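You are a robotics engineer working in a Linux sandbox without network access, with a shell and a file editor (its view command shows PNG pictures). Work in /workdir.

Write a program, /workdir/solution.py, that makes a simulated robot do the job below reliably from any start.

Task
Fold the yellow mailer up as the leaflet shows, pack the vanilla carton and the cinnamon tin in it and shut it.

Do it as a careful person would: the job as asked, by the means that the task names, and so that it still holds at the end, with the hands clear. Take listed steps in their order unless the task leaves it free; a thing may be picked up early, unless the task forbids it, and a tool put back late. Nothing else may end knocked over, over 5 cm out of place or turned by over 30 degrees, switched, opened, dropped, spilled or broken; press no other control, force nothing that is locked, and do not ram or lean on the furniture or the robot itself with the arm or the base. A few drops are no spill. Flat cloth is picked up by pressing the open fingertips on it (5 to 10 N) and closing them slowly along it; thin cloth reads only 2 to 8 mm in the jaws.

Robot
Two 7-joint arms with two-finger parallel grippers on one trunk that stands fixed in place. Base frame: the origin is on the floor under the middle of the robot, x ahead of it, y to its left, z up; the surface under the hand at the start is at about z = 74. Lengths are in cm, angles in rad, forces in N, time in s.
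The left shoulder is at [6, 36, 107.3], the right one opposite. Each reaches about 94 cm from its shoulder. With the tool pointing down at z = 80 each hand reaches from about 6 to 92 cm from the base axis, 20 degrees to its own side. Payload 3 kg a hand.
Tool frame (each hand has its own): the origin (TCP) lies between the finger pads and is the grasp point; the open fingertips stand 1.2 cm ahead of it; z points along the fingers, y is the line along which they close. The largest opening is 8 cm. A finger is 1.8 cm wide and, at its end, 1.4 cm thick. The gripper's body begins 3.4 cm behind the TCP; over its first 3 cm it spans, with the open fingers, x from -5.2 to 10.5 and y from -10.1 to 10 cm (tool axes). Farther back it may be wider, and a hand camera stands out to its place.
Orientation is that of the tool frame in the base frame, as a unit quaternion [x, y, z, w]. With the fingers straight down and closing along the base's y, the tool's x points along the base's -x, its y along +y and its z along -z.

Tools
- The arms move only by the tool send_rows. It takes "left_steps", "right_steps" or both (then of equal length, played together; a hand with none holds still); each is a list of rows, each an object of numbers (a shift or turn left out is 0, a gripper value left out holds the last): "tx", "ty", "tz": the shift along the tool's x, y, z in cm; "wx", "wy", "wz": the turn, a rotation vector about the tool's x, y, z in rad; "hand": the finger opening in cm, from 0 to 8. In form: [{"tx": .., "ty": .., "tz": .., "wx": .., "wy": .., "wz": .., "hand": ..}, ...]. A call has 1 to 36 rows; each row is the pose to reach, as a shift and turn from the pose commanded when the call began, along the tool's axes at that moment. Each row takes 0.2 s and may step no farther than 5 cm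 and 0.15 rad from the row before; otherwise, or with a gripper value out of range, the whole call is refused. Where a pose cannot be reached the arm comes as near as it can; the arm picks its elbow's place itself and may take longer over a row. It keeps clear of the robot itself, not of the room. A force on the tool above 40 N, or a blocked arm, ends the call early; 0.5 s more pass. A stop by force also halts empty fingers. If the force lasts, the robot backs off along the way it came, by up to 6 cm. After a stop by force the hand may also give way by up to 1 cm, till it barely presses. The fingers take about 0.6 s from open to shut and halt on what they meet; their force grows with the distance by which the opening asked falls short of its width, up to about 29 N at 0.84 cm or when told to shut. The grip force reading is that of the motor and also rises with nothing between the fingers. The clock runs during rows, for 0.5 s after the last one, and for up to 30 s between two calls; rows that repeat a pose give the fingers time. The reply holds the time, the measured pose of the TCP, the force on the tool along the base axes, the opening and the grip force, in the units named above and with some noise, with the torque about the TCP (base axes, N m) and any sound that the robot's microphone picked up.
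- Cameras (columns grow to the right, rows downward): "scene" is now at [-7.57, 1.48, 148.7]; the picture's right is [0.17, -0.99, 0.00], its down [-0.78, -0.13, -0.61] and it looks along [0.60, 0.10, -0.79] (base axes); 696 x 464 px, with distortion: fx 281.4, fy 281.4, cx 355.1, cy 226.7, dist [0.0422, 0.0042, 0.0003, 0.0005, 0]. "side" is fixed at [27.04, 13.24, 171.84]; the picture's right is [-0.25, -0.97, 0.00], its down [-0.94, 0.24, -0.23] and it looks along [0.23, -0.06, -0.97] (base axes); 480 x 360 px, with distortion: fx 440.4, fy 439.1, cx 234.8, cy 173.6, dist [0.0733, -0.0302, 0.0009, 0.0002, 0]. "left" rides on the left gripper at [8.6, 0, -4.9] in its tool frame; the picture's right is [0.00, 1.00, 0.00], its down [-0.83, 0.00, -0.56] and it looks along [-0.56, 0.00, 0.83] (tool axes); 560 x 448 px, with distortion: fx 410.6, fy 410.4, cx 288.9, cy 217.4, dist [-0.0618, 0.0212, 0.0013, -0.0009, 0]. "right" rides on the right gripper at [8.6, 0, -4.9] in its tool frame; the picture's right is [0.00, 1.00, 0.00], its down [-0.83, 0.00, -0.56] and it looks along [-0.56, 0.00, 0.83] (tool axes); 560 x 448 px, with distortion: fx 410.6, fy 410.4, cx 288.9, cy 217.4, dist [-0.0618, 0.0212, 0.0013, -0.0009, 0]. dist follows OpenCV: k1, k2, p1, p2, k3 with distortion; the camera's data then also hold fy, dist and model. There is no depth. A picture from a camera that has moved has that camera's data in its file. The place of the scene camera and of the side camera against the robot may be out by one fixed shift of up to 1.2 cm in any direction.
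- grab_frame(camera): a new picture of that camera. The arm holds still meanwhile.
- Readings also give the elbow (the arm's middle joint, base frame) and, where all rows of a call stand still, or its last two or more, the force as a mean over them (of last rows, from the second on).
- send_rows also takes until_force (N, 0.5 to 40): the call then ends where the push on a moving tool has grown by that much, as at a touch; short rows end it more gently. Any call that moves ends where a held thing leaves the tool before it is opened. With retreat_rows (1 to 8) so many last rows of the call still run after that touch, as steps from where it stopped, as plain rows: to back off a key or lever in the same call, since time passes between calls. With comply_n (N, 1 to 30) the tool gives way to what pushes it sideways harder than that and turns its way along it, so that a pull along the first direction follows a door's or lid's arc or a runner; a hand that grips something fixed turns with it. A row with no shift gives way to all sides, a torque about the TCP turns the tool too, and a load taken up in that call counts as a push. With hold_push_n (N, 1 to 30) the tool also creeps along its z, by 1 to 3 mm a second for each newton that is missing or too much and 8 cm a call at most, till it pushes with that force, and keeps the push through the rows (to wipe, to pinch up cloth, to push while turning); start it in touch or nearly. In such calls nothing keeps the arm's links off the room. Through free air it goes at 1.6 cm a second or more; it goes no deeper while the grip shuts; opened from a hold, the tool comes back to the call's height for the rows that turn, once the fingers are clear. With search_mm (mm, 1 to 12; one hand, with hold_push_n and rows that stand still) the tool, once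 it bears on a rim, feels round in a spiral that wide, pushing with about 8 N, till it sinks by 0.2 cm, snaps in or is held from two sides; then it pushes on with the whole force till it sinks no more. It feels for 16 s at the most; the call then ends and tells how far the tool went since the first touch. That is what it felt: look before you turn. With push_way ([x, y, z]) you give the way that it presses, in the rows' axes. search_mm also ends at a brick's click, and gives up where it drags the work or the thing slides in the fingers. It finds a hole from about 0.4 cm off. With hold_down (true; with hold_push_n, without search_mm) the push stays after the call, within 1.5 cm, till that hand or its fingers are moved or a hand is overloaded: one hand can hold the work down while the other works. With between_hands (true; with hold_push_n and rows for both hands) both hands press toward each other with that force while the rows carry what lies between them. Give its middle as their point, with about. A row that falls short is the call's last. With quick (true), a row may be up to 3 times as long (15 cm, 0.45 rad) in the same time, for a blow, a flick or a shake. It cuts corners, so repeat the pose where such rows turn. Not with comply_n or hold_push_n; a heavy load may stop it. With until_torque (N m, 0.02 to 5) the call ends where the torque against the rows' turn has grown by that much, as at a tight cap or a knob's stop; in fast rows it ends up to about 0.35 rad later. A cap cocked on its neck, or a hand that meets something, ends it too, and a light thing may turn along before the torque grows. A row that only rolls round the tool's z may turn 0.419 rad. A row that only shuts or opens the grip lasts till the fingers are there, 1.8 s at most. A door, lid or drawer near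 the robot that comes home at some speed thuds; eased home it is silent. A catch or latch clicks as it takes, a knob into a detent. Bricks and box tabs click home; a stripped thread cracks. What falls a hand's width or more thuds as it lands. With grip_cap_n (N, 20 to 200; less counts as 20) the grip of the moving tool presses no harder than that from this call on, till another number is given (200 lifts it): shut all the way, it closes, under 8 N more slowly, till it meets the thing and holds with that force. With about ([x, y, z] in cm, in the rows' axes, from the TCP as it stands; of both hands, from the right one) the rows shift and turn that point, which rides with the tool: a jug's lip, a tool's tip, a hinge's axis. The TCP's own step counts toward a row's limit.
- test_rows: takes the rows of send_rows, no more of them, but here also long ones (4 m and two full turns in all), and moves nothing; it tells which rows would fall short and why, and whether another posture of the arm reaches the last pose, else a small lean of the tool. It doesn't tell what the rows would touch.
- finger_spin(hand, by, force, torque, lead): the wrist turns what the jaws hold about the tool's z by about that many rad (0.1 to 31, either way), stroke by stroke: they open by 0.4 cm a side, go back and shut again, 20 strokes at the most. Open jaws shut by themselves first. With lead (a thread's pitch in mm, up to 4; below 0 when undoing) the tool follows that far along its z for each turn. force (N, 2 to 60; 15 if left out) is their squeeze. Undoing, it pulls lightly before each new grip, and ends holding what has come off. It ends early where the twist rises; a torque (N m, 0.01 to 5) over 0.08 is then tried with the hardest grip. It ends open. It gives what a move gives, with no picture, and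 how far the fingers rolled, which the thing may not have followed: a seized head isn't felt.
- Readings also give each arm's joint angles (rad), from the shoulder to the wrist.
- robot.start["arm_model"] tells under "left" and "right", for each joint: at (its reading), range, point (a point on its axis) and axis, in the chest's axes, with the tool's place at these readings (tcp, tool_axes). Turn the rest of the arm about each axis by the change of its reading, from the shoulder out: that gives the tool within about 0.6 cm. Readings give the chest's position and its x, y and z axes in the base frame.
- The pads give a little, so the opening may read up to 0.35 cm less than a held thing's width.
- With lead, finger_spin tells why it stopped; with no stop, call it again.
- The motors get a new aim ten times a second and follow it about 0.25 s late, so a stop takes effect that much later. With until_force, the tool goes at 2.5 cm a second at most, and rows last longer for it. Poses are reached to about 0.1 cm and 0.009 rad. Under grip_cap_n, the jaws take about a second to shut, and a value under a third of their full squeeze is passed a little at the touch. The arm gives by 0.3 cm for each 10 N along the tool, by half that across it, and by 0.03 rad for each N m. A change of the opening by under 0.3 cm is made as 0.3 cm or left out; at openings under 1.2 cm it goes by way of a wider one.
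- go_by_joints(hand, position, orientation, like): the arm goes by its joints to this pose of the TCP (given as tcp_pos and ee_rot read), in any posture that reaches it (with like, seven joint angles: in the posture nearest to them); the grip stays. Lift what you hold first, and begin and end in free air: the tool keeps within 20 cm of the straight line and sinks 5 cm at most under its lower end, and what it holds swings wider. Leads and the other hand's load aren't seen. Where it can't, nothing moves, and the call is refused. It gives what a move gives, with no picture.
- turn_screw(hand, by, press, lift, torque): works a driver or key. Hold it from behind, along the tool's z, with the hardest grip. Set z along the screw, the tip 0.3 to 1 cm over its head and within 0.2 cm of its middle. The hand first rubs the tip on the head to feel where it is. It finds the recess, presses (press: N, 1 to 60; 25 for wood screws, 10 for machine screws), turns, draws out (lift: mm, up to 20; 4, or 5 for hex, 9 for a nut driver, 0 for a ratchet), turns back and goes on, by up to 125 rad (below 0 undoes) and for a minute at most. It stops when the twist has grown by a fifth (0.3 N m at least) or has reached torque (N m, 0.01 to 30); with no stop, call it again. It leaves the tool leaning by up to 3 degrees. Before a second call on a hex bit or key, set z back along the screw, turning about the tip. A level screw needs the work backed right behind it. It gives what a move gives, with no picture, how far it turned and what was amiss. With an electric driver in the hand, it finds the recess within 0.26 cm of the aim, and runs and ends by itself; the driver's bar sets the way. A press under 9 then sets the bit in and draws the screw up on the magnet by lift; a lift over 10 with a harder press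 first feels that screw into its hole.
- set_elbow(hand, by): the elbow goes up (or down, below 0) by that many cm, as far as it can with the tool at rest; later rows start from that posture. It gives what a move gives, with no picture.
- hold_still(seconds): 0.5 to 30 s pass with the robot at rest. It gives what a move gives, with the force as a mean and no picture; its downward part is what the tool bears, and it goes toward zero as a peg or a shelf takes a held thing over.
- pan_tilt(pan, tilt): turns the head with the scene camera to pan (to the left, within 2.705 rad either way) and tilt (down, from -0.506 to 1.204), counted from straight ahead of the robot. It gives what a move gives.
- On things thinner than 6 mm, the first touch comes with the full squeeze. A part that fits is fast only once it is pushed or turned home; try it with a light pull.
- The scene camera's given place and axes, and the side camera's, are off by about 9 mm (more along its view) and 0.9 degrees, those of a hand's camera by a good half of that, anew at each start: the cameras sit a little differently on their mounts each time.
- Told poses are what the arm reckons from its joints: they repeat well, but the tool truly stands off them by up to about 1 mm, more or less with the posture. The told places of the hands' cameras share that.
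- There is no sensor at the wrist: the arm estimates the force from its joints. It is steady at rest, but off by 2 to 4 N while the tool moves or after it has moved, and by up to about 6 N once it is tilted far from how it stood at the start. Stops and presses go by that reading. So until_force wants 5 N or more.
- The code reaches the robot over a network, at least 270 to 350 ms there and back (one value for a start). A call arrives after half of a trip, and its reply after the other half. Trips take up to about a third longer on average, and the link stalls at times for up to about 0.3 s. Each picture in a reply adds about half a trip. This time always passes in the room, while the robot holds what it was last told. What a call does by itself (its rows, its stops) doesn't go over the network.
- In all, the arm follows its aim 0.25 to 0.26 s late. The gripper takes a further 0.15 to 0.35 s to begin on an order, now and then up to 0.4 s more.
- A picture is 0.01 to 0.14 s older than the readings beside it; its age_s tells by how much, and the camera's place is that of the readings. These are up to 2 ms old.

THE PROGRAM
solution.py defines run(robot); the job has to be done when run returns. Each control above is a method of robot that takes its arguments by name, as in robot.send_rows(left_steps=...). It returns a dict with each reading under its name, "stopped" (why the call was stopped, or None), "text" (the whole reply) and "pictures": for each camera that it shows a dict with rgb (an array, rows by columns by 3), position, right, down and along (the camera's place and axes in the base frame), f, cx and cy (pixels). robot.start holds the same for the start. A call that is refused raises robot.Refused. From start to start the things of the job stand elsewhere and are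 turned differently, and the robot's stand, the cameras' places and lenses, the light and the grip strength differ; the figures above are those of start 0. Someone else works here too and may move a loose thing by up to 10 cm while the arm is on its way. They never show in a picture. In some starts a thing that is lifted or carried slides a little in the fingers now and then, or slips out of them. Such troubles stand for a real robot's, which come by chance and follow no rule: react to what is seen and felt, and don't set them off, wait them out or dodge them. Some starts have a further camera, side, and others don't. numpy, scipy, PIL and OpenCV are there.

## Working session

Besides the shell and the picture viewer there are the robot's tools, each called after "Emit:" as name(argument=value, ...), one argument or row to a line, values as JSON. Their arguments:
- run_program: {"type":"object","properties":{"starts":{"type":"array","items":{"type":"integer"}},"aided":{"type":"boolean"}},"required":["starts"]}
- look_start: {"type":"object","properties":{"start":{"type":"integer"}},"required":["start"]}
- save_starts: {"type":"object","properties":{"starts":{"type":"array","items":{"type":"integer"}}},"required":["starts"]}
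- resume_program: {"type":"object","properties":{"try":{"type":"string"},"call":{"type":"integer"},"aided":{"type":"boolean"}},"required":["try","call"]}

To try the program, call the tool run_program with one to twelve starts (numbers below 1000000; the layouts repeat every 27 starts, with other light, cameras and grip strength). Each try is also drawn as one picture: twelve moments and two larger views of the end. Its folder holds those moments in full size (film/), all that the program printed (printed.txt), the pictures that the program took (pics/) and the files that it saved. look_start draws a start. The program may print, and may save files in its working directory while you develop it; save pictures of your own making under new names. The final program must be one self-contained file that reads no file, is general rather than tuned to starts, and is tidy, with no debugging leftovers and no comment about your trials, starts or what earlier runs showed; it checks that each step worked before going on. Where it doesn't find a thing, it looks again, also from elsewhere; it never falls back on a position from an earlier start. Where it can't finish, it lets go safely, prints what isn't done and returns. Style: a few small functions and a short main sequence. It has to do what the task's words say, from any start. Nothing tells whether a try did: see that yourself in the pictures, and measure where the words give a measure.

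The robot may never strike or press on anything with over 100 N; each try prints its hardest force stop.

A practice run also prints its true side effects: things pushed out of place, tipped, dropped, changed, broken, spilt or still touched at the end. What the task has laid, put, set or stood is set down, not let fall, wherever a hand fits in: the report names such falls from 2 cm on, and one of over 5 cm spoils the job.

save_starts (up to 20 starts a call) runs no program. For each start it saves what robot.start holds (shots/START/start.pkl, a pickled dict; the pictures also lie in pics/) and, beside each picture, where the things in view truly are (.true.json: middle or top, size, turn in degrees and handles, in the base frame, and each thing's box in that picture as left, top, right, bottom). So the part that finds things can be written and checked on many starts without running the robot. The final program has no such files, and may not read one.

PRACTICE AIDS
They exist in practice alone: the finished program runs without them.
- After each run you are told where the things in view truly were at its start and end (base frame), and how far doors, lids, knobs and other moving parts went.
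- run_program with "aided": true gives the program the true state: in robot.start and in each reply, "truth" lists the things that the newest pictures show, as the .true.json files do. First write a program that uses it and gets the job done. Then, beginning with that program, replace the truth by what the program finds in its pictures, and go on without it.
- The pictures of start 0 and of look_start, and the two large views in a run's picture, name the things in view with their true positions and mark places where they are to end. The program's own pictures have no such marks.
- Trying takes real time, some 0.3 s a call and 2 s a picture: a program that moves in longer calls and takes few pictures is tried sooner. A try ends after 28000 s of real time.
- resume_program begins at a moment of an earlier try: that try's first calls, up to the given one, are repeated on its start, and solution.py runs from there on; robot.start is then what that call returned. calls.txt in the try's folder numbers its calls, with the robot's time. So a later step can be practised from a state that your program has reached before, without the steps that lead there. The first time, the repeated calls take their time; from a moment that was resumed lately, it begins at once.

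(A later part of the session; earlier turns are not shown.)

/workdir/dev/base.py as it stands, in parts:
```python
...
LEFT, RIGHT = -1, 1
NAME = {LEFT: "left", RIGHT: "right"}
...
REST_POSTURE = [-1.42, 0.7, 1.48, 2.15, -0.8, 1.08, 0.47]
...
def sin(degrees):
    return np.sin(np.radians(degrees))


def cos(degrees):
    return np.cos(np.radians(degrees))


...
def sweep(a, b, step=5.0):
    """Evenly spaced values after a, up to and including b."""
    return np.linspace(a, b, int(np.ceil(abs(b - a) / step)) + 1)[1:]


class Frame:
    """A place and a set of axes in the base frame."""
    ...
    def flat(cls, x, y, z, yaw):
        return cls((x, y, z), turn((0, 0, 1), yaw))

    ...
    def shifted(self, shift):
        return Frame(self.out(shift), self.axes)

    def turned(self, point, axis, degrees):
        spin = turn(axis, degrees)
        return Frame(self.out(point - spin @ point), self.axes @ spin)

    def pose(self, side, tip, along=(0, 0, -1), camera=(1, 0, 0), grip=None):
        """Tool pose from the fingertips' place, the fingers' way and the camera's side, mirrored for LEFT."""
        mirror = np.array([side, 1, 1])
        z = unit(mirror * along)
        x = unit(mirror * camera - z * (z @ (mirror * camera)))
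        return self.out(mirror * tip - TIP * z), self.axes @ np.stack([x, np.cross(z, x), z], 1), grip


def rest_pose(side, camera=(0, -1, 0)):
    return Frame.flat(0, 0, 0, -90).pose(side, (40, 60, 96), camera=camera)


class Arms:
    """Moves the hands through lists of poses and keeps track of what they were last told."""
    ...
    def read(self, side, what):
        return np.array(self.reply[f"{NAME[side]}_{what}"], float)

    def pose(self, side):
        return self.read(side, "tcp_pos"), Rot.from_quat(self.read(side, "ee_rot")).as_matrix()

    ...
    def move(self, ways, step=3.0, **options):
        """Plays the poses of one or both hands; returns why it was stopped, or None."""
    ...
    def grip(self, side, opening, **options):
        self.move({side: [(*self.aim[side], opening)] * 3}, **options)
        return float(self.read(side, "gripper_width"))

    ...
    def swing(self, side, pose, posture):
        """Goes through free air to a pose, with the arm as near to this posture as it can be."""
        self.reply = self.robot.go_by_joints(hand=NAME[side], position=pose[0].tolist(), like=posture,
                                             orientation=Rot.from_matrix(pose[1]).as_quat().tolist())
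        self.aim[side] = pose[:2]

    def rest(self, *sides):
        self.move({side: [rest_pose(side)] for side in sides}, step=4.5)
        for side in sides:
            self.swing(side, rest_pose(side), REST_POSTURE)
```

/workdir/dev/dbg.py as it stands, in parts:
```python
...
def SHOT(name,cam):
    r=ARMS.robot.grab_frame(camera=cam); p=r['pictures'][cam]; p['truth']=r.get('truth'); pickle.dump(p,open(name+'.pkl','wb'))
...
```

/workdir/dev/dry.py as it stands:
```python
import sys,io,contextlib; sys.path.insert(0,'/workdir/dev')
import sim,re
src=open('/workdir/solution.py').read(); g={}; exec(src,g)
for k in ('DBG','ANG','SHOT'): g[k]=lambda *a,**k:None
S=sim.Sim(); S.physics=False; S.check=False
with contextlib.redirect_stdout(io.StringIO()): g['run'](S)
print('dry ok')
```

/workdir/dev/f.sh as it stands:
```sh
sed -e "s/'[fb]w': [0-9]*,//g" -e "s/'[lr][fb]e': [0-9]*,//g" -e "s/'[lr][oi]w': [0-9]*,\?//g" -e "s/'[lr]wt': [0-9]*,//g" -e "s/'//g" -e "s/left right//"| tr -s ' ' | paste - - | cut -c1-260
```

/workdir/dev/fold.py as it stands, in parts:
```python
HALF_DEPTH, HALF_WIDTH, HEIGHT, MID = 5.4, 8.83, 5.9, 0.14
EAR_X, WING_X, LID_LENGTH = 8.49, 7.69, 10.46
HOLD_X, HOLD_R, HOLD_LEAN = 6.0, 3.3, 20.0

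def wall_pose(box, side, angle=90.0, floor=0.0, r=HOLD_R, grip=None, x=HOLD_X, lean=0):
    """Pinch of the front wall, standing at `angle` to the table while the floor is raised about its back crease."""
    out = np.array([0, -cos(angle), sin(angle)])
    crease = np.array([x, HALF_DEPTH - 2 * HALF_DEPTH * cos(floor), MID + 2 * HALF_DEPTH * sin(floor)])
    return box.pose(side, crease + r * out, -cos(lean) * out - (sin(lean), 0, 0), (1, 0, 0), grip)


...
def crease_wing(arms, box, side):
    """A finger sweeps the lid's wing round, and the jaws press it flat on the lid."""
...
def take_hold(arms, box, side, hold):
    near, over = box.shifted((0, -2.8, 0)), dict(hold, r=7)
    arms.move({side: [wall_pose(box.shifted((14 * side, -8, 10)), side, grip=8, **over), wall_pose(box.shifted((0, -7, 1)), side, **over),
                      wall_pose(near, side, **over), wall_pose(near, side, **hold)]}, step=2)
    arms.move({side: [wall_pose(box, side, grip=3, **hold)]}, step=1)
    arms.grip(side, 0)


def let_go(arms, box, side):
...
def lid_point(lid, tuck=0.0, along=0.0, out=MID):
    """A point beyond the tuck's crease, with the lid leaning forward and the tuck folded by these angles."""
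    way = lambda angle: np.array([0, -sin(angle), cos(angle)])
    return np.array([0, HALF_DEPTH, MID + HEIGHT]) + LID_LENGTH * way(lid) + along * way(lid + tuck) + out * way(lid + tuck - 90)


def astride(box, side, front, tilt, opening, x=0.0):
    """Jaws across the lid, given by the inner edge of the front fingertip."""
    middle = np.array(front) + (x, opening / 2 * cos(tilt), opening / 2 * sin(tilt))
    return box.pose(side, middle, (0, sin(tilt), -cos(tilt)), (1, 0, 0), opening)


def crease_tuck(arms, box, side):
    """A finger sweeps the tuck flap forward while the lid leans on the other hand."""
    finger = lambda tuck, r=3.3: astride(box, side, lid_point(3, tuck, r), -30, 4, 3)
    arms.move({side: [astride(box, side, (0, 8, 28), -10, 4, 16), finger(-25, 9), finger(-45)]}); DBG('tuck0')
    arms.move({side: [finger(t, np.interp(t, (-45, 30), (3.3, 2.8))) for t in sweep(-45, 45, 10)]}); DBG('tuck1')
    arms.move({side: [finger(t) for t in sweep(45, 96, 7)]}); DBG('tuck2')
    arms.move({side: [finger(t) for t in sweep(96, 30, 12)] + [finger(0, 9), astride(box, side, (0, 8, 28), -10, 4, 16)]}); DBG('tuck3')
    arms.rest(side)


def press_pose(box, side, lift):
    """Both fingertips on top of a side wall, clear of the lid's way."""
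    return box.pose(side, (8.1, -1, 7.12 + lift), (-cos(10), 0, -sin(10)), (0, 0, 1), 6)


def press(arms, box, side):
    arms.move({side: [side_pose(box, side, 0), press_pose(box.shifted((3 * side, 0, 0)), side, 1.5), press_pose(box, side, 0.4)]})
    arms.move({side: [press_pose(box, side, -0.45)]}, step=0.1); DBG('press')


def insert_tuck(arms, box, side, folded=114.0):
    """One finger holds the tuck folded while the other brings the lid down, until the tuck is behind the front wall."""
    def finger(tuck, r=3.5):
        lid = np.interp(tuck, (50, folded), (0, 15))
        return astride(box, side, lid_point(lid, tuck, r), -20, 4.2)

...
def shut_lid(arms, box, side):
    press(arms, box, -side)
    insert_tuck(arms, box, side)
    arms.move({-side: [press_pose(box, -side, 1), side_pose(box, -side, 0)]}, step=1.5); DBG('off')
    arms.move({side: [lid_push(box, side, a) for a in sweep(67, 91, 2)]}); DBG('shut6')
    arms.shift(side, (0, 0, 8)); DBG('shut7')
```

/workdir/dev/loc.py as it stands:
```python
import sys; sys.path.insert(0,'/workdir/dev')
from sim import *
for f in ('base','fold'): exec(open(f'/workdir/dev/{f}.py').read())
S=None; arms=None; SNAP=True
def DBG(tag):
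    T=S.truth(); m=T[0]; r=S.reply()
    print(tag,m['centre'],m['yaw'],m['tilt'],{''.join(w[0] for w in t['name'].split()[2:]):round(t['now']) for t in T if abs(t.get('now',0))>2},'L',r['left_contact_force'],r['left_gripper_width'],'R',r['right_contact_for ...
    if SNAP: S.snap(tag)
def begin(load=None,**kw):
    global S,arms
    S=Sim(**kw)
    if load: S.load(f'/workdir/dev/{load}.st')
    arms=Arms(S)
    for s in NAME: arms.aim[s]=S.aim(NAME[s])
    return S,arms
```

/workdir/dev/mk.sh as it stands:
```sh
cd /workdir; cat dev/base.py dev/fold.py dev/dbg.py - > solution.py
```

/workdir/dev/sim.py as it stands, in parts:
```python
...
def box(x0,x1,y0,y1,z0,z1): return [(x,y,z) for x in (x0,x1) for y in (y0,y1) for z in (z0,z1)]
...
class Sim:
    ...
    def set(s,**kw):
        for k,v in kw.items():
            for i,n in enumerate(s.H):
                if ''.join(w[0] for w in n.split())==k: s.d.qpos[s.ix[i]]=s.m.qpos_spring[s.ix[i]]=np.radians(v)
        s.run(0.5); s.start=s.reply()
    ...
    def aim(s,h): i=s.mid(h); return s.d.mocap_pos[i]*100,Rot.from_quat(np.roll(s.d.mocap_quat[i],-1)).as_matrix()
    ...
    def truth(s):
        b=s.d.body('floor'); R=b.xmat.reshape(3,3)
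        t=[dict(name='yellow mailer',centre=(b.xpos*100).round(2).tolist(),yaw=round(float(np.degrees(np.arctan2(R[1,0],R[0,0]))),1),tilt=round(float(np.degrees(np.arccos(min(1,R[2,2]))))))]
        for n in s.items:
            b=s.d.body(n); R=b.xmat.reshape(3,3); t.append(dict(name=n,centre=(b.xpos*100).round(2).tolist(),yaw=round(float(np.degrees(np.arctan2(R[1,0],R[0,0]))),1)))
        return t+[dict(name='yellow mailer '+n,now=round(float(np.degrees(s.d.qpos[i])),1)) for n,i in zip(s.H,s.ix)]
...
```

View /workdir/runs/045_start22/film.png

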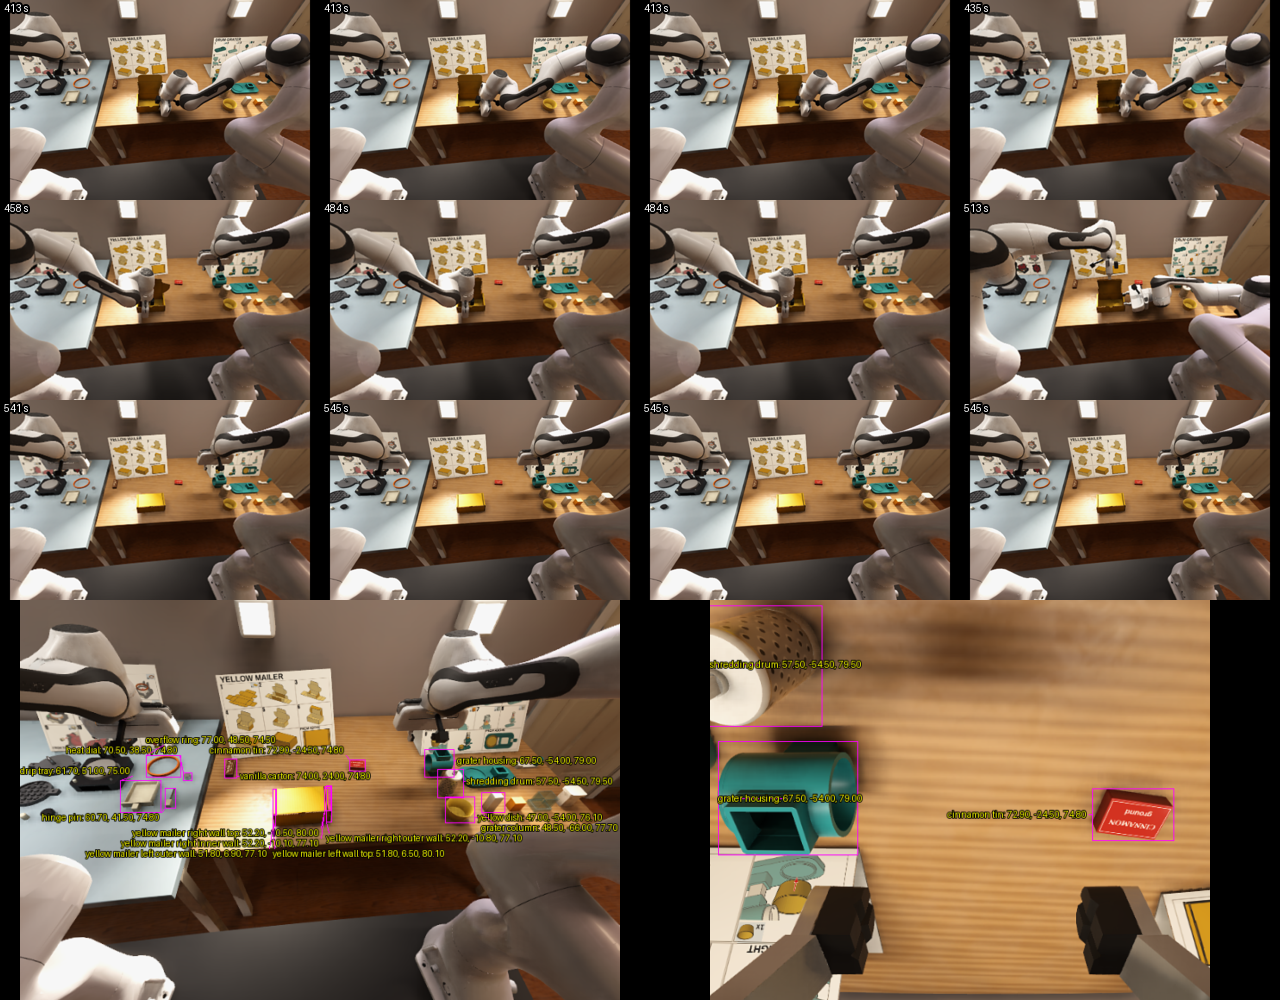

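```bash
cd /workdir
python3 - <<'E'
s=open('dev/fold.py').read()
a=s.index('def crease_tuck'); b=s.index('def press_pose')
s=s[:a]+'''def on_tuck(box, side, lid, tuck, r, tilt, opening, x=0.0):
    """The front fingertip lies against the outside of the tuck flap, r from its crease."""
    middle = lid_point(lid, tuck, r, MID + FINGER / 2 * abs(cos(lid + tuck - tilt)))
    return astride(box, side, middle + FINGER / 2 * np.array([0, cos(tilt), sin(tilt)]), tilt, opening, x)


def crease_tuck(arms, box, side):
    """A finger sweeps the tuck flap forward while the lid leans on the other hand."""
    finger = lambda lid, tuck, r: on_tuck(box, side, lid, tuck, r, -25, 4, 3)
    over = astride(box, side, (0, 8, 28), -10, 4, 16)
    arms.move({side: [over, finger(-8, 0, 9), finger(-8, 0, 2.6)]}); DBG('tuck0')
    arms.move({side: [finger(a, 0, 2.6) for a in sweep(-8, 10, 3)] + [finger(10, t, 2.6 + t / 120) for t in sweep(0, 45, 7)]}); DBG('tuck1')
    arms.move({side: [finger(10, t, 2.6 + t / 120) for t in sweep(45, 90, 7)]}); DBG('tuck2')
    arms.move({side: [finger(t / 9, t, 3.3) for t in sweep(90, 20, 12)] + [finger(0, 0, 9), over]}); DBG('tuck3')
    arms.rest(side)


'''+s[b:]
s=s.replace('''        lid = np.interp(tuck, (50, folded), (0, 15))
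        return astride(box, side, lid_point(lid, tuck, r), -20, 4.2)''','''        return on_tuck(box, side, np.interp(tuck, (40, folded), (0, 15)), tuck, r, -20, 4.2)''').replace('def finger(tuck, r=3.5)','def finger(tuck, r=3.7)')
s=s.replace('''    arms.move({side: [press_pose(box, side, -0.45)]}, step=0.1); DBG('press')''','''    arms.move({side: [press_pose(box, side, -0.7)]}, step=0.1); DBG('press')''')
s=s.replace('HOLD_X, HOLD_R,','FINGER = 1.4\nHOLD_X, HOLD_R,')
s+='''

def item_pose(place, lift=0.0, grip=None, tilt=0.0):
    """Grip across an item that lies at `place` with its length along that frame's y."""
    return place.turned(np.array([0, 0, GRIP_HEIGHT]), (0, 1, 0), tilt).pose(RIGHT, (0, -0.5, GRIP_HEIGHT + lift), camera=(0, -1, 0), grip=grip)


def pack(arms, box, side, place, width):
    spot = box.shifted((3.1 * side, 0.2, 0.28))
    arms.move({side: [item_pose(place, 12, 7.5), item_pose(place)]})
    print(arms.grip(side, 0, grip_cap_n=20))
    arms.move({side: [item_pose(place, 8), item_pose(box.shifted((24 * side, -2, 0)), 8), item_pose(spot, 8)]})
    arms.move({side: [item_pose(spot, 3, tilt=-6 * side), item_pose(spot, 0.3, tilt=-6 * side)]}, step=0.7); DBG('in')
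    arms.move({side: [item_pose(spot, 0.3, w, -6 * side) for w in sweep(width, width + 1, 0.4)]}, grip_cap_n=200)
    arms.move({side: [item_pose(spot, 3, tilt=-6 * side), item_pose(spot, 8), item_pose(box.shifted((20 * side, -6, 0)), 14)]}); DBG('packed')
    arms.rest(side)
'''
s=s.replace('FINGER = 1.4','FINGER, GRIP_HEIGHT = 1.4, 0.75')
open('dev/fold.py','w').write(s)
E
cat > dev/t4.py <<'E'
exec(open('/workdir/dev/loc.py').read())
S,arms=begin(x=52,y=-2,items=[('carton',(8.5,3,1.7),(74,24),0,.03),('tin',(6.2,4.2,1.7),(72.9,-24.5),0,.05)]); pl=Frame.flat(52,-2,74,-90); S.views=((-60,20,(380,320),8,(0,0,10)),)
S.set(fw=90,bw=90,lfe=90,lbe=90,rfe=90,rbe=90,low=90,row=90,lwt=90,rwt=90,liw=90,riw=90)
for s in NAME: arms.swing(s,rest_pose(s),REST_POSTURE)
pack(arms,pl,LEFT,Frame.flat(74,24,74,-90),3)
pack(arms,pl,RIGHT,Frame.flat(72.9,-24.5,74,-90),4.2); print(S.truth()[1:3]);print()
take_hold(arms,pl,RIGHT,dict(x=5.5,lean=20,r=2.8)); DBG('held')
crease_tuck(arms,pl,LEFT)
E
python3 dev/t4.py | grep -v '^[0-9.]*$' | cut -c1-400 | sed -e "s/'[fb]w': [0-9]*,//g" -e "s/'[lr][fb]e': [0-9]*,//g" -e "s/'[lr][oi]w': [0-9]*,\?//g" -e "s/'[lr]wt': [0-9]*,//g" | tr -s ' '
```

```text
in [52.0, -2.0, 74.14] -90.0 0 { } L [0.0, 0.0, -0.3] 2.99 R [0.0, 0.0, 0.0] 8.0 right left
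 hits {'l:padp>c': 7, 'l:padn>c': 7} {'left': (0.55, 2), 'right': (0.88, 4)}
packed [52.0, -2.0, 74.14] -90.0 0 { } L [0.0, 0.0, 0.0] 4.0 R [0.0, 0.0, 0.0] 8.0 right left
 hits {'l:padp>c': 7, 'l:padn>c': 7} {'left': (0.49, 4)}
in [52.0, -2.0, 74.14] -90.0 0 { } L [0.0, 0.0, 0.0] 4.0 R [-0.0, 0.0, -0.5] 4.19 right left
 hits {'r:padp>t': 7, 'r:padn>t': 7} {'left': (0.52, 4), 'right': (0.55, 4)}
packed [52.0, -2.0, 74.14] -90.0 0 { } L [0.0, 0.0, 0.0] 4.0 R [0.0, 0.0, 0.0] 5.2 right left
 hits {'r:padp>t': 7, 'r:padn>t': 7} {'right': (0.44, 4)}
[{'name': 'carton', 'centre': [52.2, 1.12, 75.13], 'yaw': 0.0}, {'name': 'tin', 'centre': [52.2, -5.13, 75.13], 'yaw': 0.0}]
held [52.0, -2.0, 74.14] -90.0 0 { } L [0.0, 0.0, 0.0] 4.0 R [0.0, -0.0, 0.0] 0.27 right left
 hits {'r:padp>fw': 7, 'r:padn>fw': 7} {'right': (0.21, 4)}
tuck0 [52.0, -2.0, 74.14] -90.0 0 { } L [0.0, 0.0, 0.0] 4.0 R [0.0, -0.0, 0.0] 0.27 right left
 hits {'r:padp>fw': 7, 'r:padn>fw': 7} {'left': (0.52, 2)}
tuck1 [51.95, -1.98, 74.14] -89.7 0 { 'l': 6, 'tf': 59, } L [2.6, 0.1, 0.9] 3.97 R [-2.8, 0.1, 0.4] 0.27 right left
 hits {'r:padp>fw': 9, 'r:padn>fw': 9, 'l:padn>tf': 2, 'r:body>l': 4} {'left': (0.53, 2)}
tuck2 [51.93, -1.99, 74.14] -89.4 0 { 'l': 7, 'tf': 87, } L [8.2, -0.8, 14.1] 4.09 R [-6.0, -0.5, -0.3] 0.27 right left
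 hits {'l:padn>tf': 4, 'r:padp>fw': 11, 'r:padn>fw': 12, 'r:body>l': 10, 'l:padp>l': 11} {'left': (0.56, 2)}
tuck3 [51.98, -1.99, 74.14] -89.8 0 { 'tf': 46, } L [0.0, 0.0, 0.0] 4.0 R [0.0, 0.4, 0.0] 0.27 right left
 hits {'l:padp>l': 10, 'l:padn>tf': 4, 'r:padp>fw': 12, 'r:padn>fw': 12, 'r:body>l': 7} {'left': (0.57, 2)}
```

```bash
cd /workdir && sed -i 's/on_tuck(box, side, lid, tuck, r, -25, 4, 3)/on_tuck(box, side, lid, tuck, r, -25, 6, 3)/; s/sweep(45, 90, 7)/sweep(45, 95, 7)/; s/sweep(90, 20, 12)/sweep(95, 20, 12)/; s/item_pose(spot, 0.3,/item_pose(spot, 0.45,/g' dev/fold.py
sh dev/mk.sh <<'E'
def run(robot):
    global ARMS,QUIET
    ARMS=arms=Arms(robot); pl=Frame.flat(52,-2,74,-90); QUIET=('wing0','wing2','wing3','tuck0','shut0','up','open')
    arms.aim[RIGHT]=wall_pose(pl,RIGHT,lean=20,x=5.5)[:2]
    let_go(arms,pl,RIGHT); DBG('free')
    pack(arms,pl,LEFT,Frame.flat(74,24,74,-90),3)
    pack(arms,pl,RIGHT,Frame.flat(72.9,-24.5,74,-9-180),4.2); SHOT('a','scene')
    take_hold(arms,pl,RIGHT,dict(x=5.5,lean=20,r=3))
    crease_wing(arms,pl,LEFT)
    crease_tuck(arms,pl,LEFT)
    let_go(arms,pl,RIGHT); DBG('free')
    take_hold(arms,pl,LEFT,dict(x=4,lean=-5,r=3)); DBG('held')
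    crease_wing(arms,pl,RIGHT)
    let_go(arms,pl,LEFT); DBG('free')
    shut_lid(arms,pl,LEFT)
    arms.rest(LEFT)
    arms.move({RIGHT:[pl.pose(RIGHT,(16,0,10),(-0.5,0,-0.8),(0,0,1),8)]}); DBG('end','right'); SHOT('b','right')
E
python3 dev/dry.py
```

```text
dry ok
```

Emit:
resume_program(
  try="037_start22",
  call=169,
  aided=true,
)

```text
start 22: the program ran to its end; ended at 603 s after 95 calls; force stops 0; side effects: none; picture: runs/046_start22/film.png
truly, at the start (base frame, cm): yellow mailer middle [51.7, -6.1, 74.1], turned -86.0 degrees; vanilla carton middle [58.1, 21.1, 74.8], turned 19.0 degrees; yellow mailer inside top [52.1, -6.1, 74.3], turned -86.0 degrees; cinnamon tin middle [72.9, -24.5, 74.8], turned -99.0 degrees; yellow mailer left inner wall middle [50.4, 12.2, 74.1], turned to 0.0 degrees (shut 90.0, open 0.0); yellow mailer left wall top middle [50.7, 9.0, 74.1], turned to 0.0 degrees (shut 90.0, open 0.0); yellow mailer right inner wall middle [52.9, -24.4, 74.1], turned to 0.0 degrees (shut 90.0, open 0.0); yellow mailer left back ear middle [59.1, 5.3, 74.1], turned to 0.0 degrees (shut 90.0, open 0.0); yellow mailer right wall top middle [52.7, -21.1, 74.1], turned to 0.0 degrees (shut 90.0, open 0.0); yellow mailer left outer wall middle [50.9, 5.7, 74.1], turned to -0.0 degrees (shut 90.0, open 0.0); yellow mailer right back ear middle [60.6, -16.4, 74.1], turned to 0.0 degrees (shut 90.0, open 0.0); yellow mailer right outer wall middle [52.4, -17.9, 74.1], turned to -0.0 degrees (shut 90.0, open 0.0); yellow mailer left lid wing middle [67.6, 4.9, 74.1], turned to 0.0 degrees (shut 90.0, open 0.0); yellow mailer right lid wing middle [68.9, -14.8, 74.1], turned to 0.0 degrees (shut 90.0, open 0.0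); yellow mailer left front ear middle [42.7, 4.2, 74.1], turned to -0.0 degrees (shut 90.0, open 0.0); yellow mailer right front ear middle [44.2, -17.5, 74.1], turned to -0.0 degrees (shut 90.0, open 0.0)
truly, at the end (base frame, cm): yellow mailer middle [51.9, -1.9, 74.1], turned -89.0 degrees; vanilla carton middle [52.1, 1.3, 75.1], turned 1.0 degrees; yellow mailer right wall top middle [52.0, -10.4, 80.0], turned to 93.9 degrees (shut 90.0, open 0.0); yellow mailer right outer wall middle [52.0, -10.8, 77.1], turned to 89.6 degrees (shut 90.0, open 0.0); yellow mailer right inner wall middle [52.0, -10.1, 77.1], turned to 85.4 degrees (shut 90.0, open 0.0); yellow mailer right lid wing middle [52.0, -9.2, 77.8], turned to 101.6 degrees (shut 90.0, open 0.0); yellow mailer right front ear middle [49.0, -10.5, 77.0], turned to 89.5 degrees (shut 90.0, open 0.0); yellow mailer lid middle [51.9, -1.9, 79.9], turned to 90.2 degrees (shut 90.0, open 0.0); yellow mailer tuck flap middle [46.8, -2.0, 77.2], turned to 89.4 degrees (shut 90.0, open 0.0); yellow mailer back wall middle [57.2, -1.9, 77.1], turned to 91.1 degrees (shut 90.0, open 0.0); yellow mailer front wall middle [46.5, -2.0, 77.1], turned to 89.3 degrees (shut 90.0, open 0.0); hinge pin middle [60.7, 41.5, 74.8], turned -90.0 degrees; heat dial middle [70.5, 38.5, 74.8], turned -90.0 degrees; drip tray middle [61.7, 51.0, 75.0], turned -90.0 degrees; yellow mailer left wall top middle [51.8, 6.6, 80.1], turned to 81.2 degrees (shut 90.0, open 0.0); yellow mailer left inner wall middle [51.8, 6.2, 77.3], turned to 98.0 degrees (shut 90.0, open 0.0)
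truly, parts that move: yellow mailer left inner wall turns from 90 (shut) to 0 (open) degrees: 0 at the start, 0 to 98 on the way, 98 at the end; yellow mailer left wall top turns from 90 (shut) to 0 (open) degrees: 0 at the start, 0 to 81.2 on the way, 81.2 at the end; yellow mailer right inner wall turns from 90 (shut) to 0 (open) degrees: 0 at the start, 0 to 97.5 on the way, 85.4 at the end; yellow mailer left back ear turns from 90 (shut) to 0 (open) degrees: 0 at the start, 0 to 89.5 on the way, 89.5 at the end; yellow mailer right wall top turns from 90 (shut) to 0 (open) degrees: 0 at the start, 0 to 95 on the way, 93.9 at the end; yellow mailer left outer wall turns from 90 (shut) to 0 (open) degrees: -0 at the start, -0 to 89.6 on the way, 89.6 at the end; yellow mailer right back ear turns from 90 (shut) to 0 (open) degrees: 0 at the start, 0 to 0 on the way, 0 at the end; yellow mailer right outer wall turns from 90 (shut) to 0 (open) degrees: -0 at the start, -0 to 89.6 on the way, 89.6 at the end
free [52.0, -2.0, 74.1] -90.0 0 row=90 rwt=82 L [0, 0, 0] 2.94 R [0, -1, 0] 8.01
2.91
in [52.0, -2.0, 74.1] -90.0 0 bw=89 fw=90 lbe=90 lfe=90 liw=98 low=90 lwt=81 riw=98 L [0, 0, 0] 2.91 R [1, 0, 0] 8.01
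packed [52.0, -2.0, 74.1] -90.0 0  L [2, 0, -1] 4.0 R [1, 0, 0] 8.01
4.14
in [52.0, -2.0, 74.1] -90.0 0  L [1, 1, 1] 4.0 R [1, -2, -1] 4.14
packed [52.0, -2.0, 74.1] -90.0 0  L [2, 1, 1] 4.0 R [1, 0, -1] 5.15
wing4 [52.0, -2.0, 74.2] -90.0 0 l=-2 llw=102 L [-4, -4, -2] 3.22 R [0, -1, 0] 0.28
tuck1 [51.8, -1.9, 74.4] -89.0 2 l=11 tf=33 L [8, 1, 1] 5.91 R [-8, -1, -1] 0.28
tuck2 [51.7, -1.9, 74.2] -88.0 1 fw=88 l=14 tf=60 L [14, 5, 21] 5.96 R [-9, -3, -1] 0.34
tuck3 [52.0, -2.0, 74.2] -90.0 0 fw=90 l=2 L [0, 0, 0] 4.0 R [0, 0, 0] 0.28
free [52.0, -2.0, 74.1] -90.0 0  L [0, 1, -1] 4.0 R [0, 0, 0] 8.01
held [52.0, -2.0, 74.2] -90.0 0  L [0, -1, 0] 0.28 R [0, -1, 0] 8.01
wing4 [52.0, -2.0, 74.2] -90.0 0 rlw=102 L [-1, 1, 1] 0.28 R [-2, 5, 0] 3.19
free [52.0, -2.0, 74.1] -90.0 0  L [0, 0, 1] 8.01 R [0, -2, 0] 3.19
press [52.0, -2.0, 74.1] -90.0 0 l=-1 riw=85 rwt=95 tf=30 L [0, 0, 0] 8.01 R [-2, 4, 17] 5.99
shut1 [52.0, -2.0, 74.1] -90.0 0 bw=91 l=19 tf=111 L [-1, 0, 6] 4.26 R [-2, 5, 16] 6.02
shut2 [52.0, -2.0, 74.1] -90.0 0 l=37 tf=114 L [0, 1, 5] 4.65 R [-2, 5, 16] 5.99
shut3 [52.0, -2.0, 74.1] -90.0 0 l=53 L [1, 2, 4] 5.04 R [-2, 6, 16] 5.99
  ! 577.8 'stopped in row 3 (left hand): the held thing left the tool; ['stopped in row 3 (left hand): the held thing left the tool; the commanded pose is now the measured one']
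shut4 [52.3, -2.0, 74.1] -90.0 0 l=67 tf=111 L [-1, -1, 2] 5.04 R [-2, 4, 2] 5.99
shut5 [52.0, -1.9, 74.1] -89.0 0 tf=104 L [2, -1, 2] 7.53 R [-2, 5, 3] 5.99
off [52.0, -1.9, 74.1] -89.0 0  L [1, -1, 1] 7.5 R [-1, 4, 0] 5.99
shut6 [51.9, -1.9, 74.1] -89.0 0 l=90 tf=89 L [0, 1, 2] 7.5 R [-1, 4, 0] 5.99
shut7 [51.9, -1.9, 74.1] -89.0 0  L [0, 1, -1] 7.5 R [-1, 2, 0] 5.99
end [51.9, -1.9, 74.1] -89.0 0 rfe=90 L [1, 0, 0] 7.5 R [0, 1, 0] 8.01
```

```bash
cd /workdir; ls; ls dev runs | head -120
```

```text
dev
ls_truth.py
pics
runs
shots
solution.py
start0
v
dev:
a.st
b.st
base.py
c.st
d.st
dbg.py
dry.py
f.sh
fold.py
k1.py
k2.py
k3.py
kin.py
lib0.py
lib1.py
loc.py
mk.sh
room.py
sim.py
sw.py
t1.py
t2.py
t3.py
t4.py
t5.py
viz.py

runs:
003_start0
004_start0
005_start22
006_start22
007_start22
008_start22
009_start22
010_start22
011_start22
012_start22
013_start22
014_start22
015_start22
016_start22
017_start22
018_start22
019_start22
020_start22
021_start22
022_start22
023_start22
024_start22
025_start22
026_start22
027_start22
028_start22
029_start22
030_start22
031_start22
032_start22
033_start22
034_start22
035_start22
036_start22
037_start22
038_start22
039_start22
040_start22
041_start22
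042_start22
043_start22
044_start22
045_start22
046_start22
```

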